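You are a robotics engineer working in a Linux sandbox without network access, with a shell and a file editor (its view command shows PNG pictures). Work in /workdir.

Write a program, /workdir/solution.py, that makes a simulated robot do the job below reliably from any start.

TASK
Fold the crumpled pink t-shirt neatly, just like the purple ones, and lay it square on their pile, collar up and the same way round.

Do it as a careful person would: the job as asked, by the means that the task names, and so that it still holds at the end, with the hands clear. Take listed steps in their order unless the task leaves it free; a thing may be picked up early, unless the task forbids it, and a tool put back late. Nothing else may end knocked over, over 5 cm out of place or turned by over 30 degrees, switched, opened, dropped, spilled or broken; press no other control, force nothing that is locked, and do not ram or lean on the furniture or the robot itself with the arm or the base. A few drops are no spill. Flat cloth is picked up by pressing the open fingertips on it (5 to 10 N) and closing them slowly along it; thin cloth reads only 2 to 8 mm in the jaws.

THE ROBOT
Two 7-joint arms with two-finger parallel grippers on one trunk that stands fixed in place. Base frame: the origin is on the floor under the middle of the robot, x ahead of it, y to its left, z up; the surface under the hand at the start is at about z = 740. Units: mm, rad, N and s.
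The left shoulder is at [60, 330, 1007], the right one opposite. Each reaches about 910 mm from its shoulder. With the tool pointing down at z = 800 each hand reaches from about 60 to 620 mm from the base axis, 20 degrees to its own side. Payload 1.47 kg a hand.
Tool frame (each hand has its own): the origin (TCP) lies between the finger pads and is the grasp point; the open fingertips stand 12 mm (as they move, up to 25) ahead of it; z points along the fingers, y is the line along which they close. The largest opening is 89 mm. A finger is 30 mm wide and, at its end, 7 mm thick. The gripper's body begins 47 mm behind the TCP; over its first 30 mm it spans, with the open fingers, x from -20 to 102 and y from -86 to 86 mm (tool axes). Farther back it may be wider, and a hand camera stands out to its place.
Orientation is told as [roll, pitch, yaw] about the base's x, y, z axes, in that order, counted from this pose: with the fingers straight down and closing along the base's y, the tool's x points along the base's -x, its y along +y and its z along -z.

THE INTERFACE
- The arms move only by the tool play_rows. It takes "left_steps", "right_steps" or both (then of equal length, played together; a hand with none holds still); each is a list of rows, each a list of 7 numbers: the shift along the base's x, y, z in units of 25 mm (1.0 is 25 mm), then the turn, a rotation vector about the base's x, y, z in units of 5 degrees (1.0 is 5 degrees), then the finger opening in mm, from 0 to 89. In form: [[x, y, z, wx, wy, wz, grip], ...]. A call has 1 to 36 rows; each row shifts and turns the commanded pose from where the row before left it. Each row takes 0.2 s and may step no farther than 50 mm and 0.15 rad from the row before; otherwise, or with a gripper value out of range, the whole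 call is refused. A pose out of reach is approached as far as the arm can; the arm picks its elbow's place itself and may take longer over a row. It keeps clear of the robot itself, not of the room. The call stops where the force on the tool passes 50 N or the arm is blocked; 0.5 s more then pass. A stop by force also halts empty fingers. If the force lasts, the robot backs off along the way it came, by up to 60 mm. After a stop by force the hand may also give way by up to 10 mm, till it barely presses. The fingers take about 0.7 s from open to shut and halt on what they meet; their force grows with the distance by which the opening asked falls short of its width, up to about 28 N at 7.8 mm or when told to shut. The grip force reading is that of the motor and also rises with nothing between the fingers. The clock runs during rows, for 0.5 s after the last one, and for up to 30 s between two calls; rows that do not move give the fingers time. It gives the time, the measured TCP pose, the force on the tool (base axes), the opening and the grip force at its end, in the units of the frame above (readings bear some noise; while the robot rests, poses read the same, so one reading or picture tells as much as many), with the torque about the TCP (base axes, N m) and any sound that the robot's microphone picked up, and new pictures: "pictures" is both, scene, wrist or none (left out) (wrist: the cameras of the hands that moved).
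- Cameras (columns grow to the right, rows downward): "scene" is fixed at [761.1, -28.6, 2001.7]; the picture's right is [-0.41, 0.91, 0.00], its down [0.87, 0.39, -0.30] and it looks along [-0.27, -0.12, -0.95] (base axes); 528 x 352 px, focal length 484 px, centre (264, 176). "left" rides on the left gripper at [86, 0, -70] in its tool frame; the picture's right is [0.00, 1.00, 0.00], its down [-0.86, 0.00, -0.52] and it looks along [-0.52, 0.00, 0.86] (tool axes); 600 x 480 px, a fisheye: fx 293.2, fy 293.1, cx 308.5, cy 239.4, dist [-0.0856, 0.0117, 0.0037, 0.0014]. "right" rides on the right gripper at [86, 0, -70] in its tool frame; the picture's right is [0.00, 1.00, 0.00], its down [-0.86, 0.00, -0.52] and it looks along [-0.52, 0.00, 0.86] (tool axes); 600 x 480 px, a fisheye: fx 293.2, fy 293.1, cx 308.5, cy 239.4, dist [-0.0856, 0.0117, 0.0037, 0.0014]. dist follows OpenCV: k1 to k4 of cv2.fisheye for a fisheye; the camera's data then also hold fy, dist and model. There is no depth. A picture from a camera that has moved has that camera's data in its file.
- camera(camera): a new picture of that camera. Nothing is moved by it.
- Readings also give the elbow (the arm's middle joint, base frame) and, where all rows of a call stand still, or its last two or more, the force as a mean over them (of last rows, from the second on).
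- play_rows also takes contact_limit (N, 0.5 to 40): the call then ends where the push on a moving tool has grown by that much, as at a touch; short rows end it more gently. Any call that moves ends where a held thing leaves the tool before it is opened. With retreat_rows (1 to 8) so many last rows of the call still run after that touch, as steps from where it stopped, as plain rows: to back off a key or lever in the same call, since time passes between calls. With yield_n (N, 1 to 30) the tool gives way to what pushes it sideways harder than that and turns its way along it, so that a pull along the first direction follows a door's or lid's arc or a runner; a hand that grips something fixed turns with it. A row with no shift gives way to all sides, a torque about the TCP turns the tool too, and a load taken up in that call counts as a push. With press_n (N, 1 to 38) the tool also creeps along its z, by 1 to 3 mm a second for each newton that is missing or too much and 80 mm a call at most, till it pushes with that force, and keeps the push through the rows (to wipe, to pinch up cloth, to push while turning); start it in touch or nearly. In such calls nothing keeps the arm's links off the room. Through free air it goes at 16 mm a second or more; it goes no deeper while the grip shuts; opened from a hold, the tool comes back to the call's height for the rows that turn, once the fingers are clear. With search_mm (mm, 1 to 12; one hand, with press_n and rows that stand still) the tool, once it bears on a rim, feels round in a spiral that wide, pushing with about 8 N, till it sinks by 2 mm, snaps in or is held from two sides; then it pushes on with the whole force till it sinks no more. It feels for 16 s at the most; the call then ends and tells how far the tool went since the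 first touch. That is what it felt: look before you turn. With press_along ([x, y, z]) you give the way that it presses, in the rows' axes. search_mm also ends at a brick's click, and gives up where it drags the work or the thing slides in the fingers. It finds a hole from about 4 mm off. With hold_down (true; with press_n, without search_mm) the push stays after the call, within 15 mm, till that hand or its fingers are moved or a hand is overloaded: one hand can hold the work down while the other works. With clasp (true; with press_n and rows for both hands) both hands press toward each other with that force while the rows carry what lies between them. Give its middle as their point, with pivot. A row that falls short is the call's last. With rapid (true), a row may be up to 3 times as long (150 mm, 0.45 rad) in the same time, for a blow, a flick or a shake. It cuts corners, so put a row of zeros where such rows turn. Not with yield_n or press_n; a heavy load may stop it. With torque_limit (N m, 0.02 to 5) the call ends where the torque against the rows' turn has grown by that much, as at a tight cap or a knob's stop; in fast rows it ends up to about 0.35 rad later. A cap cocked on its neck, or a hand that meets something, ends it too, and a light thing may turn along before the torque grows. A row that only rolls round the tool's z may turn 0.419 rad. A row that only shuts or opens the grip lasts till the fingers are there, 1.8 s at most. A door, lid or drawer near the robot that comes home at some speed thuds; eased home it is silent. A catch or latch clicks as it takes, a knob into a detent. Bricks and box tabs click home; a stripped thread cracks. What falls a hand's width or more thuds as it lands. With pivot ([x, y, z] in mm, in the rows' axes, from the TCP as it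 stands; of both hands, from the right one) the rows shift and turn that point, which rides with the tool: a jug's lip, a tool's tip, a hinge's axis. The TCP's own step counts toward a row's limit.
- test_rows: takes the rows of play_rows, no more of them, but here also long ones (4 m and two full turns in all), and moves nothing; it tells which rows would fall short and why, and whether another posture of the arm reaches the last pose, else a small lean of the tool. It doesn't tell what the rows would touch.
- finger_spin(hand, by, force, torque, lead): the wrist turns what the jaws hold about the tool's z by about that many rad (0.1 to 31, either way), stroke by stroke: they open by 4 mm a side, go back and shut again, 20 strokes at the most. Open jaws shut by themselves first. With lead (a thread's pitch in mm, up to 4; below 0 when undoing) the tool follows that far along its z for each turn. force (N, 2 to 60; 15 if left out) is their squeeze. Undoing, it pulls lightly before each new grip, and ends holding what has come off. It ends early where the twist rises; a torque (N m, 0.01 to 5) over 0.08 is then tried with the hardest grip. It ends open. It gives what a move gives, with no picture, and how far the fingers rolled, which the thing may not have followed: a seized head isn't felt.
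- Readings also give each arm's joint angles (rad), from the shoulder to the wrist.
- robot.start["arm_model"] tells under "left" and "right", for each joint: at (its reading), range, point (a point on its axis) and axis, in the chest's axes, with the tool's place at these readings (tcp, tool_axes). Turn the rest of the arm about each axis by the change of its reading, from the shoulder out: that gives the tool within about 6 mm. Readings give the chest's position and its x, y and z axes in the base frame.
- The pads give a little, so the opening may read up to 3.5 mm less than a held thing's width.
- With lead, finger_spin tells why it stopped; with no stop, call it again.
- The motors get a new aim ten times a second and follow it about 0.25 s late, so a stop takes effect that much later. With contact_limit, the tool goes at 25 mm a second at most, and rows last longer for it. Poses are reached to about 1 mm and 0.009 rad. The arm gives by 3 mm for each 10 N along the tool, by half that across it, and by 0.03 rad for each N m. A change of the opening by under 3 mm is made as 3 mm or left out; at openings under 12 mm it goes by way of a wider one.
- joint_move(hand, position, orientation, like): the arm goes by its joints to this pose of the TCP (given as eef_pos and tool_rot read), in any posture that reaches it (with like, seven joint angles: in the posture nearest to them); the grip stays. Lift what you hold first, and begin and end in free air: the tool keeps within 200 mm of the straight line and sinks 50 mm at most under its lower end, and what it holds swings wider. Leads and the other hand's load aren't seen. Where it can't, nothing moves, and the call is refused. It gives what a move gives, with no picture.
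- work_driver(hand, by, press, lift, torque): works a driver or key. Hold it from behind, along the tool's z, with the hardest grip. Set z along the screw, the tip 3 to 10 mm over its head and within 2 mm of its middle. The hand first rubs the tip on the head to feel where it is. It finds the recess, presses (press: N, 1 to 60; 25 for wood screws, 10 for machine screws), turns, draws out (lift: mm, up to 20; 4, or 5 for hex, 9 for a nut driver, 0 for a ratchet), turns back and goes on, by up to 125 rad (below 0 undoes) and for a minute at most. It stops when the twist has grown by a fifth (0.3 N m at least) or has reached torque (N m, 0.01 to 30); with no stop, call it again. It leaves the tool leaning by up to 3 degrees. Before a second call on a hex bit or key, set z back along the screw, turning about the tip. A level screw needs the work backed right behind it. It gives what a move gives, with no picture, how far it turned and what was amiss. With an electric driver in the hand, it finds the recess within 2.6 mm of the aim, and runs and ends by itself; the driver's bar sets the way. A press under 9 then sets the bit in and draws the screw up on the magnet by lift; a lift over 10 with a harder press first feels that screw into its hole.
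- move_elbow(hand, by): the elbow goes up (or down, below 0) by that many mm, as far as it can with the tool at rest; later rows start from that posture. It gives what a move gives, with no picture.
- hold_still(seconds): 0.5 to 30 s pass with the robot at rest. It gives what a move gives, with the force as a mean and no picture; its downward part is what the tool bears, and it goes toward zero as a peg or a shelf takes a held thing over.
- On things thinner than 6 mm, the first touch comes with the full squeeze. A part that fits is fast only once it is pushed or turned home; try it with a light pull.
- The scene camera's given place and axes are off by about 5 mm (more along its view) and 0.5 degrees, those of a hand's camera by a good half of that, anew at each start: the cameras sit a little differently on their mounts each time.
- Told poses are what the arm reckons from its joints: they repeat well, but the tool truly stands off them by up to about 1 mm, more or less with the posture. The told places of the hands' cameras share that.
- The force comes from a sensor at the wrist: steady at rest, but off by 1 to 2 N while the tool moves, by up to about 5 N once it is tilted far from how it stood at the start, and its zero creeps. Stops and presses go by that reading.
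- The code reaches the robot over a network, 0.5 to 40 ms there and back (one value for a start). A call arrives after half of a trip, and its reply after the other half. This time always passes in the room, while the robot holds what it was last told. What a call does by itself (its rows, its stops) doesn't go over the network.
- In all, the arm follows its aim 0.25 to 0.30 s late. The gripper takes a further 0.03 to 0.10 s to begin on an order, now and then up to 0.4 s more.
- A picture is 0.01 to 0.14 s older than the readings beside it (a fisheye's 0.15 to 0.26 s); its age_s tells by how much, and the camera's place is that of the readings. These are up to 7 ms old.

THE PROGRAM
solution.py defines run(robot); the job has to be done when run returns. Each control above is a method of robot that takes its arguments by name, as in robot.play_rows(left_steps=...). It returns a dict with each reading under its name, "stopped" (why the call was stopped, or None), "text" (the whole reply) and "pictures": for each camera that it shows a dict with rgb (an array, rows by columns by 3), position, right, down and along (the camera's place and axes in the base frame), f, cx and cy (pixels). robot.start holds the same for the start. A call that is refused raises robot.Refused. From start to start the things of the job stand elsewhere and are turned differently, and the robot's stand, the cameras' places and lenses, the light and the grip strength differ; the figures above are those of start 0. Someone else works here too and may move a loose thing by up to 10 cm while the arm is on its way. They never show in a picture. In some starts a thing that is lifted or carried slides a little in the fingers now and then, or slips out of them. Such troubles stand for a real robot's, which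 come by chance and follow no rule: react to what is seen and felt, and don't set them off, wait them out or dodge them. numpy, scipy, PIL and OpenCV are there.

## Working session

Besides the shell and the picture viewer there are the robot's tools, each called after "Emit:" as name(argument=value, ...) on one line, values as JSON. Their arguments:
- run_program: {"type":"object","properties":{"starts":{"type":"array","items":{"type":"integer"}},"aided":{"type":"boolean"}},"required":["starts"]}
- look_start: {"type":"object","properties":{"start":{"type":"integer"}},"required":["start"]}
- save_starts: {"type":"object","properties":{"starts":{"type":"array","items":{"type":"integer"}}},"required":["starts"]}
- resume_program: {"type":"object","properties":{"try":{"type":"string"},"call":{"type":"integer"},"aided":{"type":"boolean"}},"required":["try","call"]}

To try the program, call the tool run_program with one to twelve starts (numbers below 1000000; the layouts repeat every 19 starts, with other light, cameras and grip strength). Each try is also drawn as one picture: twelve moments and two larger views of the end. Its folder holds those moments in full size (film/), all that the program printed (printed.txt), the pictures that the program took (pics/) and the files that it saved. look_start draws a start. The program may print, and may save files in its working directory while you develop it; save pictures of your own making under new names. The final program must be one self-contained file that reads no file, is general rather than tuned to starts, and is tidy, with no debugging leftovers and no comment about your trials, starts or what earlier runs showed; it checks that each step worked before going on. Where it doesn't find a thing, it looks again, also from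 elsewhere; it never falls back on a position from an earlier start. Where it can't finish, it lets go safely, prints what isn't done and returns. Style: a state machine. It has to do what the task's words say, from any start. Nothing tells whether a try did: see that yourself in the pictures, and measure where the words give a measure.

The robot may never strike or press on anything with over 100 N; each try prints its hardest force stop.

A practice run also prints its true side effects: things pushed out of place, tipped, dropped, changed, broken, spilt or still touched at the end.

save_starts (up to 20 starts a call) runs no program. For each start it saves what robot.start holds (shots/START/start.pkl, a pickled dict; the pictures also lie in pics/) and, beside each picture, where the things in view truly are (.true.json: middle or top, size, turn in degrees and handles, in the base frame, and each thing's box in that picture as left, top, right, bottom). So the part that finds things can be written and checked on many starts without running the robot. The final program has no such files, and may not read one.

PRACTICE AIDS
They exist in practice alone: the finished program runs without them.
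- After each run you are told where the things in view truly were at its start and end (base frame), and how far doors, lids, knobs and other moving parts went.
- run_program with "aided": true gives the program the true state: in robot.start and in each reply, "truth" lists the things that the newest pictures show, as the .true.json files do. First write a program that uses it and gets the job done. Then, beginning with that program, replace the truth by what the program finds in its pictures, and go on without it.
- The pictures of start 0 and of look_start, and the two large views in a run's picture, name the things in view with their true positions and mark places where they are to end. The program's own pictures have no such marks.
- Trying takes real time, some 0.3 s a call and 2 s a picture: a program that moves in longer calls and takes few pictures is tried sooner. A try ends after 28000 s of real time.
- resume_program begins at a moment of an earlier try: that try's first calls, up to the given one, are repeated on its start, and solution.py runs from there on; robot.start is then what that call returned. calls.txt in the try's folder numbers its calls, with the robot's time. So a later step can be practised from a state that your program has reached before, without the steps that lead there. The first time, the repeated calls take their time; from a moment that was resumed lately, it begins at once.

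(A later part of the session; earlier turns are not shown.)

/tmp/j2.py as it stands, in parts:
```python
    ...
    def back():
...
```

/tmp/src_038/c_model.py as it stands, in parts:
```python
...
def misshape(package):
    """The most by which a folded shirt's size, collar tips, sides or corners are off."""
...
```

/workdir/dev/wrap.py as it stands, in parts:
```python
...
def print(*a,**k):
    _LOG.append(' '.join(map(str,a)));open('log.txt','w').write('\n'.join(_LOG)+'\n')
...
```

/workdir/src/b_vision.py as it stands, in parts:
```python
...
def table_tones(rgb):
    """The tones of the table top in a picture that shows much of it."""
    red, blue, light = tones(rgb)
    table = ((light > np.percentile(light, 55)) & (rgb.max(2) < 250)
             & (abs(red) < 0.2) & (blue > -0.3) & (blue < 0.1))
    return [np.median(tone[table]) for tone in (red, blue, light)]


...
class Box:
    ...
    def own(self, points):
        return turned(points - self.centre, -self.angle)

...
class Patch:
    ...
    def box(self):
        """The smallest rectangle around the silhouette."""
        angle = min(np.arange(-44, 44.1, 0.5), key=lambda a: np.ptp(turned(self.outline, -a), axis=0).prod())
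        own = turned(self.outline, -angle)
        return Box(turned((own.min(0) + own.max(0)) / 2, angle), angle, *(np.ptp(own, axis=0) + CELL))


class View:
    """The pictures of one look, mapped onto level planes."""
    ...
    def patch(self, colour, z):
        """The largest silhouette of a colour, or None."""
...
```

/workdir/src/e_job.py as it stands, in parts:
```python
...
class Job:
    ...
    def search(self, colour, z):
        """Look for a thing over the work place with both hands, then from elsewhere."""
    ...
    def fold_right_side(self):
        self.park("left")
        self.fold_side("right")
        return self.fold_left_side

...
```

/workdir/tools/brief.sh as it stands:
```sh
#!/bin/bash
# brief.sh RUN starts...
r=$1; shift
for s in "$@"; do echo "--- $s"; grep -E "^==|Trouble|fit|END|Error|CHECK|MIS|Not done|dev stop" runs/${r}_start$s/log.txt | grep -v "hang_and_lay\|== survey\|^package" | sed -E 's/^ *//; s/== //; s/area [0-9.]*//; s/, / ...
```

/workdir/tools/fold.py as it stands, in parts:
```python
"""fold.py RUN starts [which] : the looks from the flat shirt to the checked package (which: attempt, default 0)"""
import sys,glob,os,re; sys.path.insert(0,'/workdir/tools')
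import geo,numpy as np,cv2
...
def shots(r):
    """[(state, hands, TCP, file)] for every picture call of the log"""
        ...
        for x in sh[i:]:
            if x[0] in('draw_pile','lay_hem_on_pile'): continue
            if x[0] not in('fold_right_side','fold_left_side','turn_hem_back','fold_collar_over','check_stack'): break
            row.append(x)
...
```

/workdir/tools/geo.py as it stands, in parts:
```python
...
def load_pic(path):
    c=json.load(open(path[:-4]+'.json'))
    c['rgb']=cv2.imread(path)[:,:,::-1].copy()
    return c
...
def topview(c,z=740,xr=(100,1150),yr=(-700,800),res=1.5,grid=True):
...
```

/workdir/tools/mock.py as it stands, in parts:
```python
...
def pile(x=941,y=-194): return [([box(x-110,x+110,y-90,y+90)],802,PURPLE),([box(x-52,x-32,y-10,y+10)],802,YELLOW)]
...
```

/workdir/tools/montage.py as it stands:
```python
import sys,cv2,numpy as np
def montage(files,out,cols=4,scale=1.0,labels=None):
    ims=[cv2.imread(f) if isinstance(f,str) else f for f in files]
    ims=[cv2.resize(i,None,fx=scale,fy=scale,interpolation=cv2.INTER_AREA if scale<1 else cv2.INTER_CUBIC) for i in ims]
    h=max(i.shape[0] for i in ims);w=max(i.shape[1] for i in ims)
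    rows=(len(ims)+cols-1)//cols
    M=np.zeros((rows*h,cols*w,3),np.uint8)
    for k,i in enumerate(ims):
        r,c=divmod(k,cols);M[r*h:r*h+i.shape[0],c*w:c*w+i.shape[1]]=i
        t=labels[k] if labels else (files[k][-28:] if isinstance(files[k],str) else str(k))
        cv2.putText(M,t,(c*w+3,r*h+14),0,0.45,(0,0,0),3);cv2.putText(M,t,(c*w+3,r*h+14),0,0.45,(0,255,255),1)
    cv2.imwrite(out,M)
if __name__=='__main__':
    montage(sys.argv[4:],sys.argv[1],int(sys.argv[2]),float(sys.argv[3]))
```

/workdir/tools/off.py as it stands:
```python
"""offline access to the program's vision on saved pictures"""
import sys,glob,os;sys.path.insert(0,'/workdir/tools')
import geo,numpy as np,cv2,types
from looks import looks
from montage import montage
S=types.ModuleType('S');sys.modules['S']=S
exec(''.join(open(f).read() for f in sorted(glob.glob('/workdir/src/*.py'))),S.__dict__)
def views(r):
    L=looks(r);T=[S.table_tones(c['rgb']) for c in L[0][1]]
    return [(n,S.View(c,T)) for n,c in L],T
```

View /workdir/view/m.png

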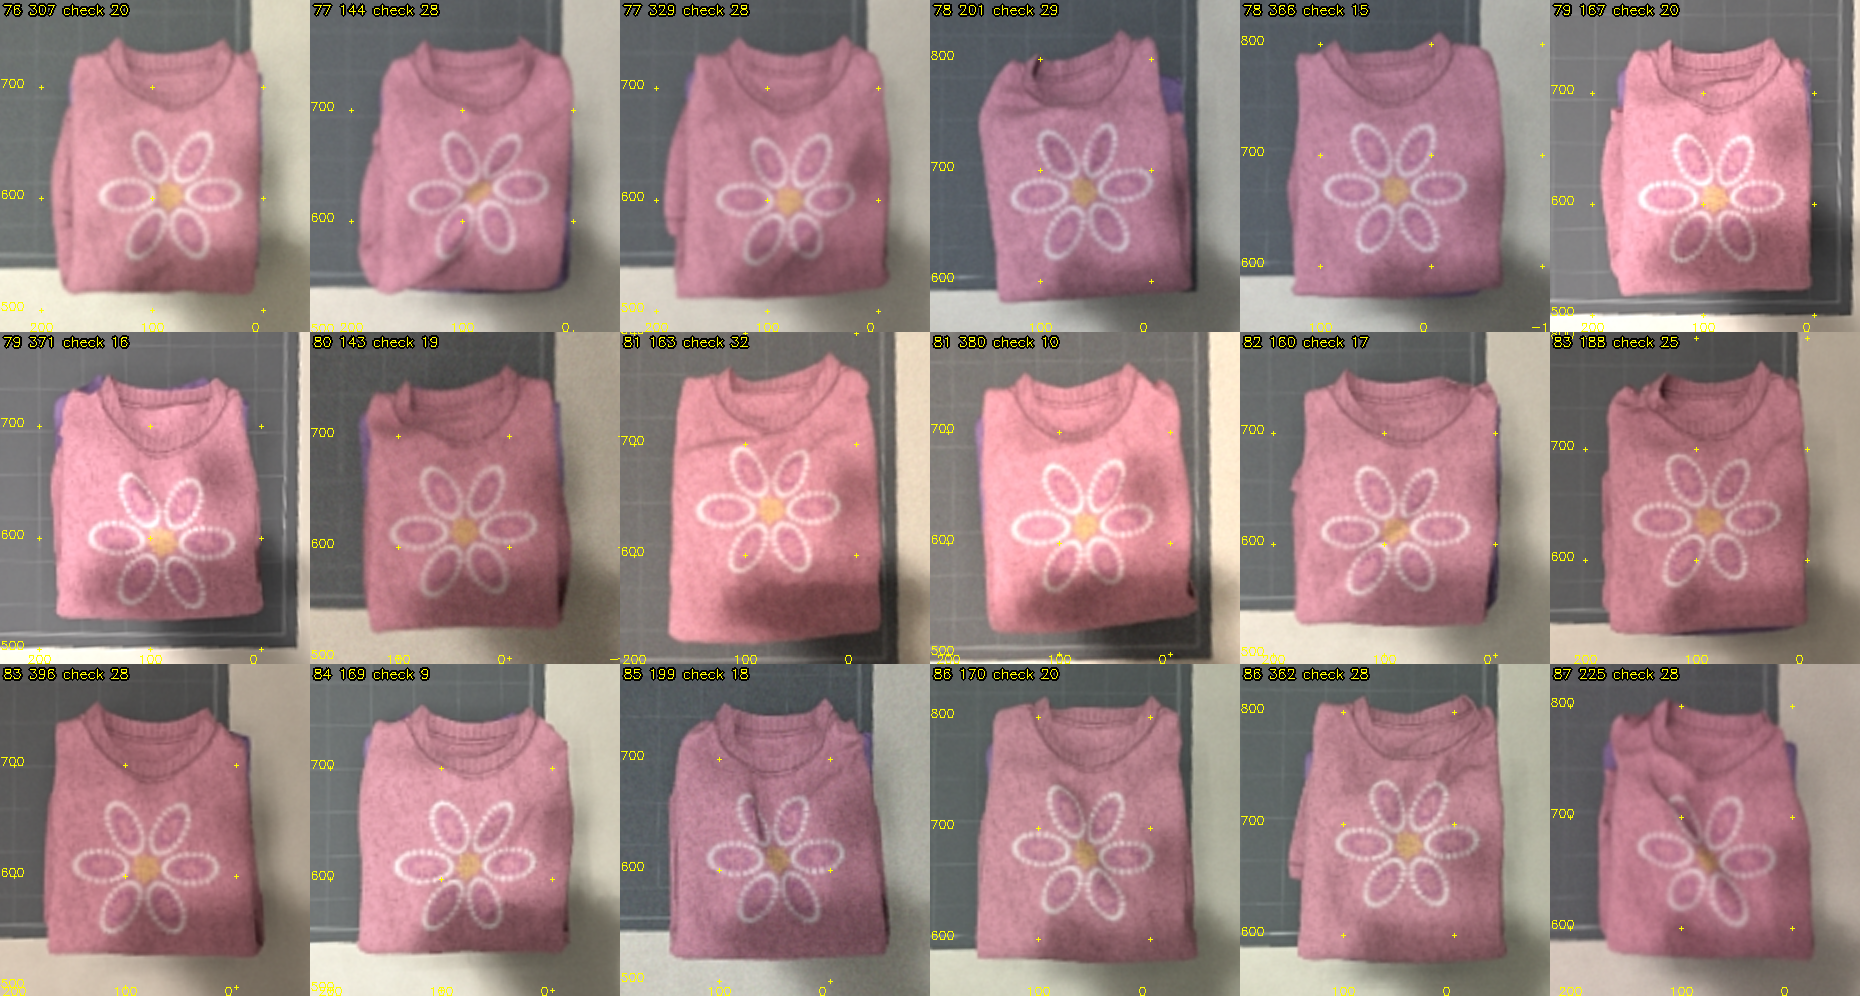

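```bash
cd /workdir; RES=1.7 python tools/fold.py 039 76,77:1,79,86:1
```

```text
(no output)
```

View /workdir/view/m.png

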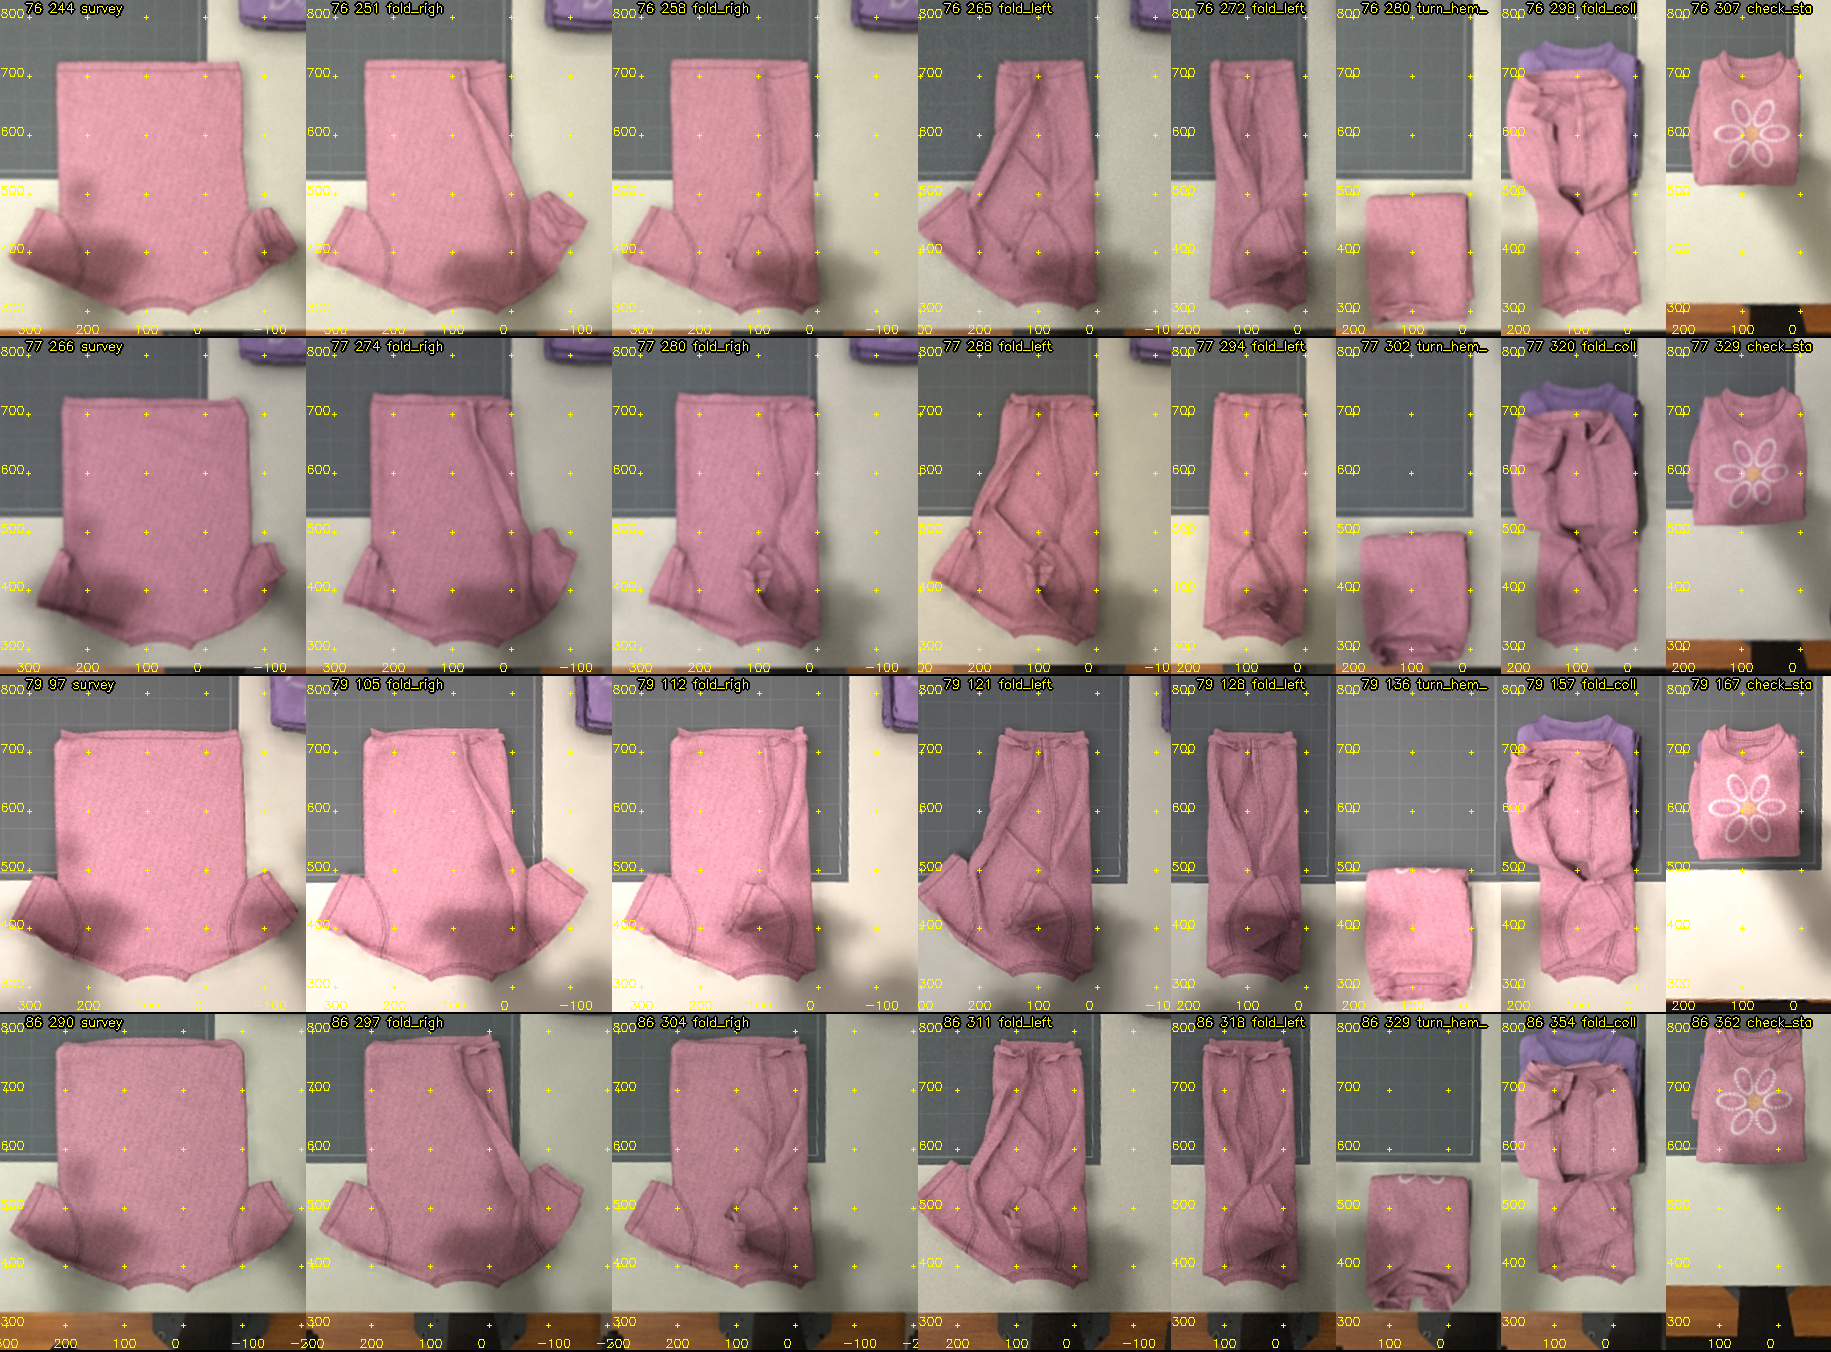

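```bash
cd /workdir; cat > /tmp/hem.py <<'E'
import sys;sys.path.insert(0,'/workdir/tools')
from off import *
from fold import shots
import re
ims=[];lab=[];A=[]
for run in sorted(glob.glob('/workdir/runs/03[89]_start*')):
    sh=shots(run);T={}
    for f in sh[0][2]: T['left' if 'left' in f else 'right']=S.table_tones(geo.load_pic(f)['rgb'])
    def V(F): return S.View([geo.load_pic(f) for f in F],[T['left' if 'left' in f else 'right'] for f in F])
    for i in range(1,len(sh)):
        if sh[i][0]=='lay_hem_on_pile' and sh[i-1][0]=='draw_pile': pile=V(sh[i-1][2]).patch('purple',S.PILE_TOP-6).box();back=V(sh[i][2]).patch('pink',755)
        if sh[i][0]=='fold_collar_over' and sh[i-1][0]=='lay_hem_on_pile':
            v=V(sh[i][2]);p=v.patch('pink',S.PILE_TOP+10);al,ac=pile.own(p.outline).T
            e=[(ac[abs(al-a)<15].max(),-ac[abs(al-a)<15].min()) for a in(-90,-40,10)]
            p=v.patch('pink',748);al2,ac2=pile.own(p.outline).T
            k=(al2<al2.min()+70)&(al2>al2.min()+35);sho=(ac2[k].max(),-ac2[k].min())
            tips=np.mean([ac2[np.argmin(np.where(s*ac2>0,al2,0))] for s in(1,-1)])
            al3,ac3=pile.own(back.outline).T;k=al3>al3.max()-60;fo=(ac3[k].max(),-ac3[k].min())
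            out=f'{run[-11:]} fold L{fo[0]:.0f} R{fo[1]:.0f} | hem half '+' '.join(f'{l:.0f}/{r:.0f}' for l,r in e)+f' | shoulders {sho[0]:.0f}/{sho[1]:.0f} collar {tips:.0f}'
            row=[*fo,*np.ravel(e),*sho,tips]
            ims.append(geo.topview(geo.load_pic(sh[i][2][0]),z=812,xr=(pile.centre[0]-200,pile.centre[0]+130),yr=(pile.centre[1]-130,pile.centre[1]+130),res=1.4)[:234,:184]);lab.append(run[-2:])
        if sh[i][0]=='check_stack':
            q=V(sh[i][2]).patch('pink',S.PACKAGE_TOP);al,ac=pile.own(q.outline).T
            e=[(ac[abs(al-a)<15].max(),-ac[abs(al-a)<15].min()) for a in(-90,-20,70)]
            t=np.mean([ac[np.argmax(np.where(s*ac>0,al,0))] for s in(1,-1)])
            print(out,'| pack '+' '.join(f'{l:.0f}/{r:.0f}' for l,r in e),f'collar {t:.0f} mis {S.misshape(q):.0f}');A.append(row+[*np.ravel(e),t])
print(np.round(np.median(A,0)));print(np.round(np.std(A,0)))
montage(ims,'/workdir/view/m.png',10,1,lab)
E
python /tmp/hem.py
```

```text
038_start59 fold L98 R75 | hem half 93/79 93/76 94/76 | shoulders 87/71 collar 1 | pack 101/79 97/82 96/70 collar -0 mis 18
038_start60 fold L90 R68 | hem half 73/80 72/76 72/73 | shoulders 75/79 collar -19 | pack 77/83 80/80 81/75 collar -9 mis 24
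038_start61 fold L100 R83 | hem half 96/92 98/91 97/85 | shoulders 88/90 collar -7 | pack 94/98 99/99 92/96 collar -5 mis 13
038_start62 fold L95 R86 | hem half 104/82 102/84 98/84 | shoulders 82/92 collar -18 | pack 110/89 106/91 102/85 collar -13 mis 20
038_start62 fold L89 R83 | hem half 83/89 83/85 81/79 | shoulders 87/79 collar 4 | pack 87/93 83/91 83/87 collar -11 mis 15
038_start65 fold L91 R80 | hem half 96/81 96/80 94/79 | shoulders 83/80 collar -2 | pack 101/79 100/80 92/71 collar 17 mis 21
038_start65 fold L90 R98 | hem half 94/97 92/97 85/95 | shoulders 90/86 collar 1 | pack 94/99 93/95 87/88 collar -9 mis 14
038_start68 fold L107 R91 | hem half 91/108 88/106 71/103 | shoulders 93/89 collar 0 | pack 104/110 99/102 96/95 collar 3 mis 26
038_start68 fold L98 R80 | hem half 88/90 94/88 98/84 | shoulders 86/92 collar 0 | pack 88/92 96/94 90/90 collar -4 mis 14
038_start70 fold L89 R83 | hem half 87/95 89/94 88/92 | shoulders 71/96 collar -28 | pack 86/97 97/102 81/96 collar -14 mis 20
038_start70 fold L89 R83 | hem half 89/83 91/84 89/81 | shoulders 71/102 collar -27 | pack 88/87 91/89 79/93 collar -12 mis 13
038_start71 fold L95 R83 | hem half 91/93 99/97 101/97 | shoulders 81/81 collar 3 | pack 91/97 101/99 87/89 collar -16 mis 28
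038_start72 fold L82 R86 | hem half 91/78 92/76 93/79 | shoulders 100/74 collar 13 | pack 93/85 91/91 83/93 collar -13 mis 16
038_start73 fold L90 R82 | hem half 86/91 83/90 79/89 | shoulders 83/87 collar -12 | pack 88/94 86/95 88/90 collar -3 mis 15
038_start73 fold L96 R96 | hem half 98/94 98/94 96/90 | shoulders 90/86 collar 7 | pack 94/102 98/98 90/94 collar -3 mis 21
038_start74 fold L90 R86 | hem half 70/100 78/98 84/92 | shoulders 74/98 collar -7 | pack 70/102 82/100 80/94 collar 1 mis 17
039_start76 fold L84 R86 | hem half 96/78 100/78 98/78 | shoulders 74/94 collar -11 | pack 98/82 102/84 84/84 collar -2 mis 20
039_start77 fold L85 R83 | hem half 101/61 99/79 95/71 | shoulders 85/81 collar 10 | pack 99/79 101/87 81/89 collar 0 mis 28
039_start77 fold L91 R89 | hem half 91/98 94/97 90/90 | shoulders 76/95 collar -9 | pack 93/100 104/98 85/93 collar -9 mis 28
039_start78 fold L88 R80 | hem half 78/91 83/90 84/88 | shoulders 71/89 collar -13 | pack 88/87 94/88 98/82 collar -14 mis 29
039_start78 fold L98 R85 | hem half 97/91 98/90 95/87 | shoulders 104/78 collar 24 | pack 89/95 97/96 90/92 collar 8 mis 15
039_start79 fold L86 R86 | hem half 96/84 100/84 102/80 | shoulders 76/88 collar 0 | pack 94/86 102/86 82/82 collar -3 mis 20
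039_start79 fold L91 R87 | hem half 81/99 85/93 87/87 | shoulders 67/93 collar 13 | pack 85/99 89/97 81/85 collar -11 mis 16
039_start80 fold L88 R86 | hem half 92/89 91/88 90/85 | shoulders 80/85 collar -2 | pack 90/91 88/96 83/84 collar 4 mis 19
039_start81 fold L93 R87 | hem half 97/89 95/85 91/81 | shoulders 91/79 collar 9 | pack 95/95 93/93 91/89 collar -4 mis 32
039_start81 fold L97 R81 | hem half 82/96 84/97 80/90 | shoulders 84/91 collar -4 | pack 82/106 83/104 81/96 collar -2 mis 10
039_start82 fold L90 R82 | hem half 102/70 100/76 96/72 | shoulders 98/68 collar 13 | pack 96/78 98/86 88/84 collar 5 mis 17
039_start83 fold L91 R85 | hem half 92/91 94/90 94/92 | shoulders 88/85 collar 7 | pack 92/88 93/92 86/89 collar -8 mis 25
039_start83 fold L94 R94 | hem half 94/98 94/98 92/92 | shoulders 86/82 collar 10 | pack 96/100 96/92 86/84 collar 3 mis 28
039_start84 fold L87 R92 | hem half 90/90 91/90 91/87 | shoulders 83/92 collar -3 | pack 90/99 91/99 86/94 collar -15 mis 9
039_start85 fold L88 R96 | hem half 92/102 94/102 94/98 | shoulders 72/94 collar -5 | pack 94/102 94/96 88/84 collar -1 mis 18
039_start86 fold L88 R96 | hem half 96/96 98/94 98/84 | shoulders 70/100 collar 13 | pack 98/98 96/96 84/86 collar -11 mis 20
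039_start86 fold L84 R84 | hem half 94/90 94/88 90/84 | shoulders 84/80 collar -1 | pack 90/96 98/92 82/90 collar -11 mis 28
039_start87 fold L91 R91 | hem half 83/103 87/103 85/97 | shoulders 83/79 collar 0 | pack 89/103 89/99 81/83 collar -13 mis 28
[90. 85. 92. 91. 94. 90. 92. 86. 83. 86.  0. 93. 95. 96. 94. 86. 89. -4.]
[ 5.  6.  8. 10.  7.  8.  7.  8.  9.  8. 11.  7.  8.  6.  6.  5.  6.  8.]
```

View /workdir/view/m.png

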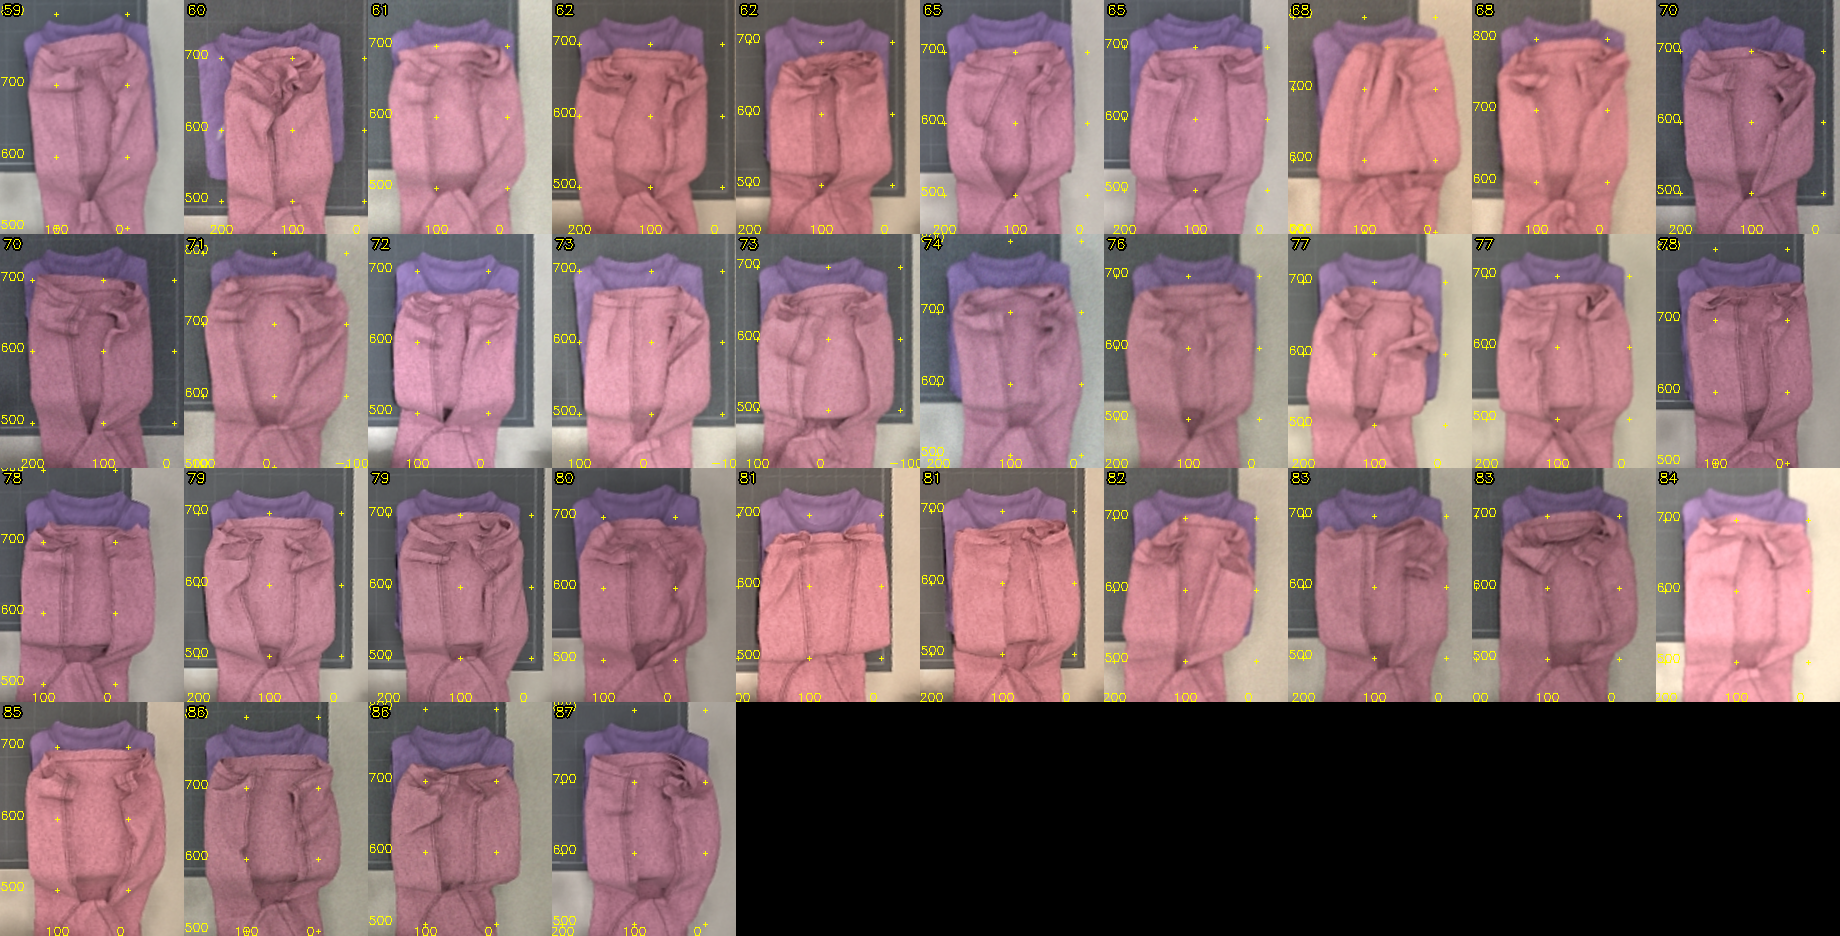

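```bash
cd /workdir; grep -n -B14 -A6 "STOPPED" runs/039_start87/log.txt | grep -v "^[0-9]*-    [TP] " | cut -c1-340; ls runs/039_start87/pics | grep -v json | tail -32 | tr '\n' ' '
```

```text
510-#275 t=699.8 n=16 dt=3.9 real=4  L[630,269,1021,299,0,0] F[0.3,-0.2,0.5] w88.4 e[204,306,1266] q[0.2,0.3,-0.1,1.5,0.0,1.4,2.2] R[630,-92,1020,55,0,0] F[-0.8,0.0,-0.1] w88.4 e[231,-238,1232] q[0.6,0.5,-0.2,1.2,0.1,1.5,2.5]
511-#276 t=701.7 n=6 dt=1.9 real=4 PIC L[786,208,882,299,17,-30] F[0.5,0.3,1.4] w42.4 e[309,328,1170] q[-0.0,0.8,0.1,1.2,0.6,0.8,1.8] R[787,-3,880,55,20,29] F[0.2,-0.5,0.3] w42.4 e[313,-234,1132] q[0.4,1.0,-0.0,1.0,0.5,0.7,2.2]
514-   border [820. 147.] out 29 along 7.5 shift [5.4 5.6]
515-   border [828.  55.] out -35 along 12.4 shift [ 9.8 -7.6]
516-#277 t=703.4 n=5 dt=1.7 real=5  L[812,146,778,299,16,-30] F[0.1,0.3,-0.2] w42.4 e[345,299,1085] q[0.1,1.1,0.1,1.0,0.6,0.7,1.8] R[827,54,787,55,43,40] F[1.1,1.6,8.6] w42.4 e[337,-221,1017] q[0.3,1.4,0.5,0.8,0.7,0.0,1.6]
517-#278 t=705.4 n=4 dt=2.0 real=15  L[813,145,773,299,17,-30] F[-0.5,-0.5,7.0] w3.6 e[347,299,1081] q[0.1,1.1,0.1,1.0,0.6,0.7,1.8] R[826,53,788,55,44,40] F[1.0,1.2,8.4] w0.0 e[337,-222,1017] q[0.3,1.4,0.5,0.8,0.7,0.0,1.6]
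518-#279 t=708.0 n=6 dt=2.6 real=18  R[826,55,896,55,44,41] F[-0.6,-0.7,0.0] w23.9 e[326,-228,1093] q[0.3,1.1,0.4,1.0,0.8,0.1,1.7]
519-#280 t=710.3 n=5 dt=2.3 real=18 PIC R[788,-4,882,55,20,29] F[-0.4,-0.6,0.1] w52.5 e[312,-232,1132] q[0.4,1.0,-0.0,1.0,0.6,0.7,2.2]
522-   border [828.  55.] out -35 along 21.6 shift [ 18.6 -11.1]
523-#281 t=711.9 n=4 dt=1.6 real=13  R[825,56,783,55,41,39] F[0.2,-0.9,0.7] w52.1 e[334,-215,1017] q[0.3,1.4,0.4,0.8,0.7,0.1,1.7]
524:    STOPPED stopped in row 4 (right hand): the force on the tool passed its limit at 50 N (the readings are from after the stop); the commanded pose is now the measured one
525-Trouble: stopped in row 4 (right hand): the force on the tool passed its limit at 50 N (the readings are from after the stop); the commanded pose is now the measured one
526-== let_go
527-#282 t=712.7 n=1 dt=0.8 real=6  L[814,145,773,299,17,-30] F[-0.3,0.0,2.5] w3.6 e[347,299,1082] q[0.1,1.1,0.1,1.0,0.6,0.7,1.8]
528-#283 t=715.0 n=8 dt=2.3 real=14  L[813,146,999,299,19,-31] F[-0.3,0.4,0.3] w49.6 e[317,302,1155] q[0.1,0.9,0.0,0.9,0.5,1.1,2.0] R[825,58,1000,56,43,41] F[-0.2,-0.5,0.5] w49.1 e[305,-222,1137] q[0.4,0.9,0.2,1.0,0.7,0.3,2.0]
529-== survey
530-#284 t=719.2 n=18 dt=4.2 real=8 PIC L[514,228,1220,180,12,0] F[0.3,0.0,0.4] w86.7 e[77,322,1304] q[0.1,-0.1,0.1,1.5,-0.0,1.6,0.2] R[514,-49,1220,180,12,0] F[-0.4,0.1,-0.6] w88.8 e[147,-271,1285] q[0.6,0.2,0.0,1.1,-0.1,1.7,0.6]
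262_left.png 267_left.png 275_left.png 275_right.png 276_left.png 276_right.png 285_left.png 285_right.png 286_left.png 286_right.png 295_left.png 295_right.png 297_right.png 302_right.png 303_right.png 309_right.png 311_left.png 316_left.png 317_left.png 323_left.png 325_left.png 325_right.png 329_right.png 333_left.png 333_right.png 335_right.png 336_right.png 341_right.png 346_left.png 347_left.png 358_left.png 358_right.png 
```

```bash
cd /workdir; for r in runs/03[89]_start*; do python - $r <<'E'
import re,sys
L=open(sys.argv[1]+'/log.txt').read()
m=re.search(r'collar (\S+) cy (\S+)',L);cx,cy=float(m[1]),float(m[2])
out=[]
for f,rest in re.findall(r'fit \[([^\]]*)\][^\n]*\n== fold_right_side(.*?)(?=== draw_pile|== let_go)',L,re.S):
    f=eval(f);t=rest.split('== turn_hem_back')[-1];b=re.findall(r'border \[\s*(\S+)\s+(\S+?)\s*\] out \S+ along (\S+)',t)
    R=re.findall(r'R\[([^\]]*)\] F\S+ w(\S+)',t);R=[eval(r) for r,w in R if float(w)<8][:1]
    out.append((round(f[0]-cx-220),round(f[1]-cy),R))
print(sys.argv[1][-11:],round(cx),round(cy),out)
E
done; RES=2 python tools/fold.py 039 87:1,81,78,77
```

```text
038_start57 300 90 [(1, 6, [(735, 56, 771, 58, 15, 24)])]
038_start59 350 43 [(-6, 5, [(768, 11, 772, 64, 16, 31)])]
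038_start60 300 90 [(-4, 10, [(735, 90, 773, 60, 17, 29)])]
038_start61 300 49 [(-2, 6, [(719, 21, 771, 58, 9, 15)])]
038_start62 300 90 [(-12, -1, [(728, 40, 772, 60, 11, 19)]), (-9, 5, [(730, 58, 770, 57, 14, 21)])]
038_start65 300 90 [(-5, 10, [(727, 60, 771, 61, 13, 23)]), (-2, 17, [(719, 64, 771, 59, 13, 21)])]
038_start68 348 90 [(-2, 8, [(785, 66, 771, 61, 24, 35)]), (26, -21, [(807, 20, 772, 56, 26, 32)])]
038_start70 300 90 [(-2, 5, [(737, 59, 772, 59, 14, 24)]), (-4, 9, [(732, 76, 772, 61, 14, 26)])]
038_start71 350 0 [(-4, 6, [(775, -52, 772, 58, 14, 23)])]
038_start72 300 49 [(-7, 3, [(711, 4, 773, 57, 9, 14)])]
038_start73 300 0 [(-18, 7, [(713, -22, 771, 60, 8, 14)]), (-8, 4, [(717, -37, 770, 58, 9, 14)])]
038_start74 344 90 [(-8, 8, [(772, 57, 772, 59, 18, 30)])]
039_start76 300 90 [(-12, 1, [(726, 41, 771, 58, 11, 17)])]
039_start77 300 90 [(-2, 5, [(733, 45, 772, 58, 13, 21)]), (-4, -4, [(728, 28, 772, 56, 11, 17)])]
039_start78 348 45 [(2, 1, [(778, 11, 773, 61, 17, 31)]), (0, 4, [(766, -9, 772, 56, 16, 23)])]
039_start79 300 90 [(0, 5, [(729, 38, 773, 58, 11, 18)]), (-1, 2, [(714, 40, 774, 57, 9, 14)])]
039_start80 302 44 [(4, 1, [(728, 8, 772, 61, 10, 18)])]
039_start81 300 90 [(-1, 3, [(740, 48, 773, 58, 14, 22)]), (-5, 0, [(731, 49, 773, 59, 13, 21)])]
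039_start82 300 90 [(-1, 1, [(731, 49, 769, 58, 13, 21)])]
039_start83 300 90 [(-2, 5, [(725, 43, 770, 59, 12, 20)]), (-2, 0, [(733, 30, 770, 58, 13, 20)])]
039_start84 302 90 [(-2, -3, [(734, 40, 772, 58, 13, 21)])]
039_start85 304 46 [(4, 2, [(717, -7, 770, 58, 9, 14)])]
039_start86 350 51 [(0, -1, [(788, -5, 773, 59, 18, 29)]), (0, 6, [(786, 14, 773, 58, 19, 30)])]
039_start87 348 90 [(-2, 2, [(754, 27, 771, 57, 15, 23)]), (29, 8, [(826, 53, 788, 55, 44, 40)])]
```

View /workdir/view/m.png

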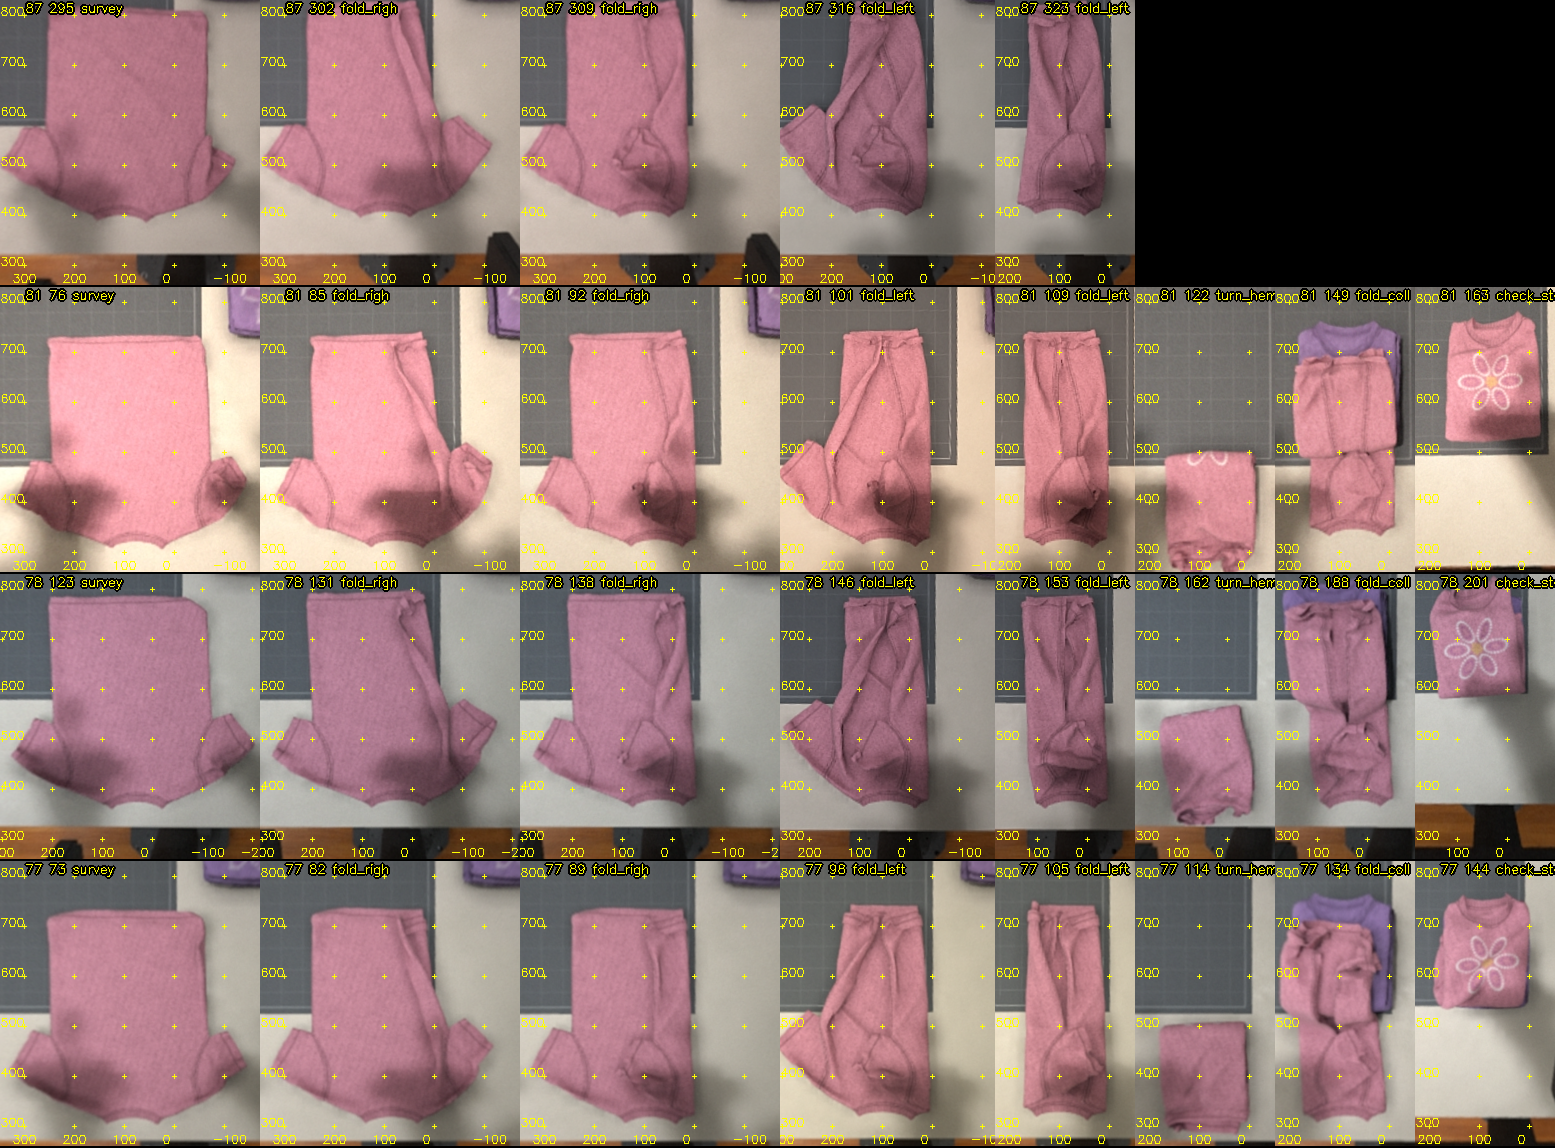

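```bash
cd /workdir; tools/brief.sh 039 76 | cut -c1-700; python tools/surveys.py 039 76 0 14
```

```text
--- 76
get_ready|hang_up|stretch|[316,43,-21,3,24,24,11] |spread|[180 flat 12,109,77,88] |spread|[178 flat 17,83,64,100] |spread|[283,169,70,7,1,32,57] |hang_up|stretch|[175,201,13,11,58,124,59] |hang_up|stretch|[111,91,3,13,40,145,47] |hang_up|stretch|[21,338,7,6,38,50,12] |hang_up|stretch|[52,305,20,2,11,9,13] |spread|[183 flat 8,9,39,57] |hang_up|stretch|[222,136,64,2,5,13,27] |spread|[181 flat 5,12,10,64] |spread|[181 flat 8,13,34,71] |spread|[181 flat 1,5,6,13] |fold_right_side|fold_left_side|turn_hem_back|draw_pile|lay_hem_on_pile|fold_collar_over|check_stack|MIS 20 size 228 188 tips [-14,-8] fill 90|CHECK  [[-2,8],[0,-10]] neat False|take_off|[137,82,0,14,20,287,237] |hang_up|stretch|[29,329
```

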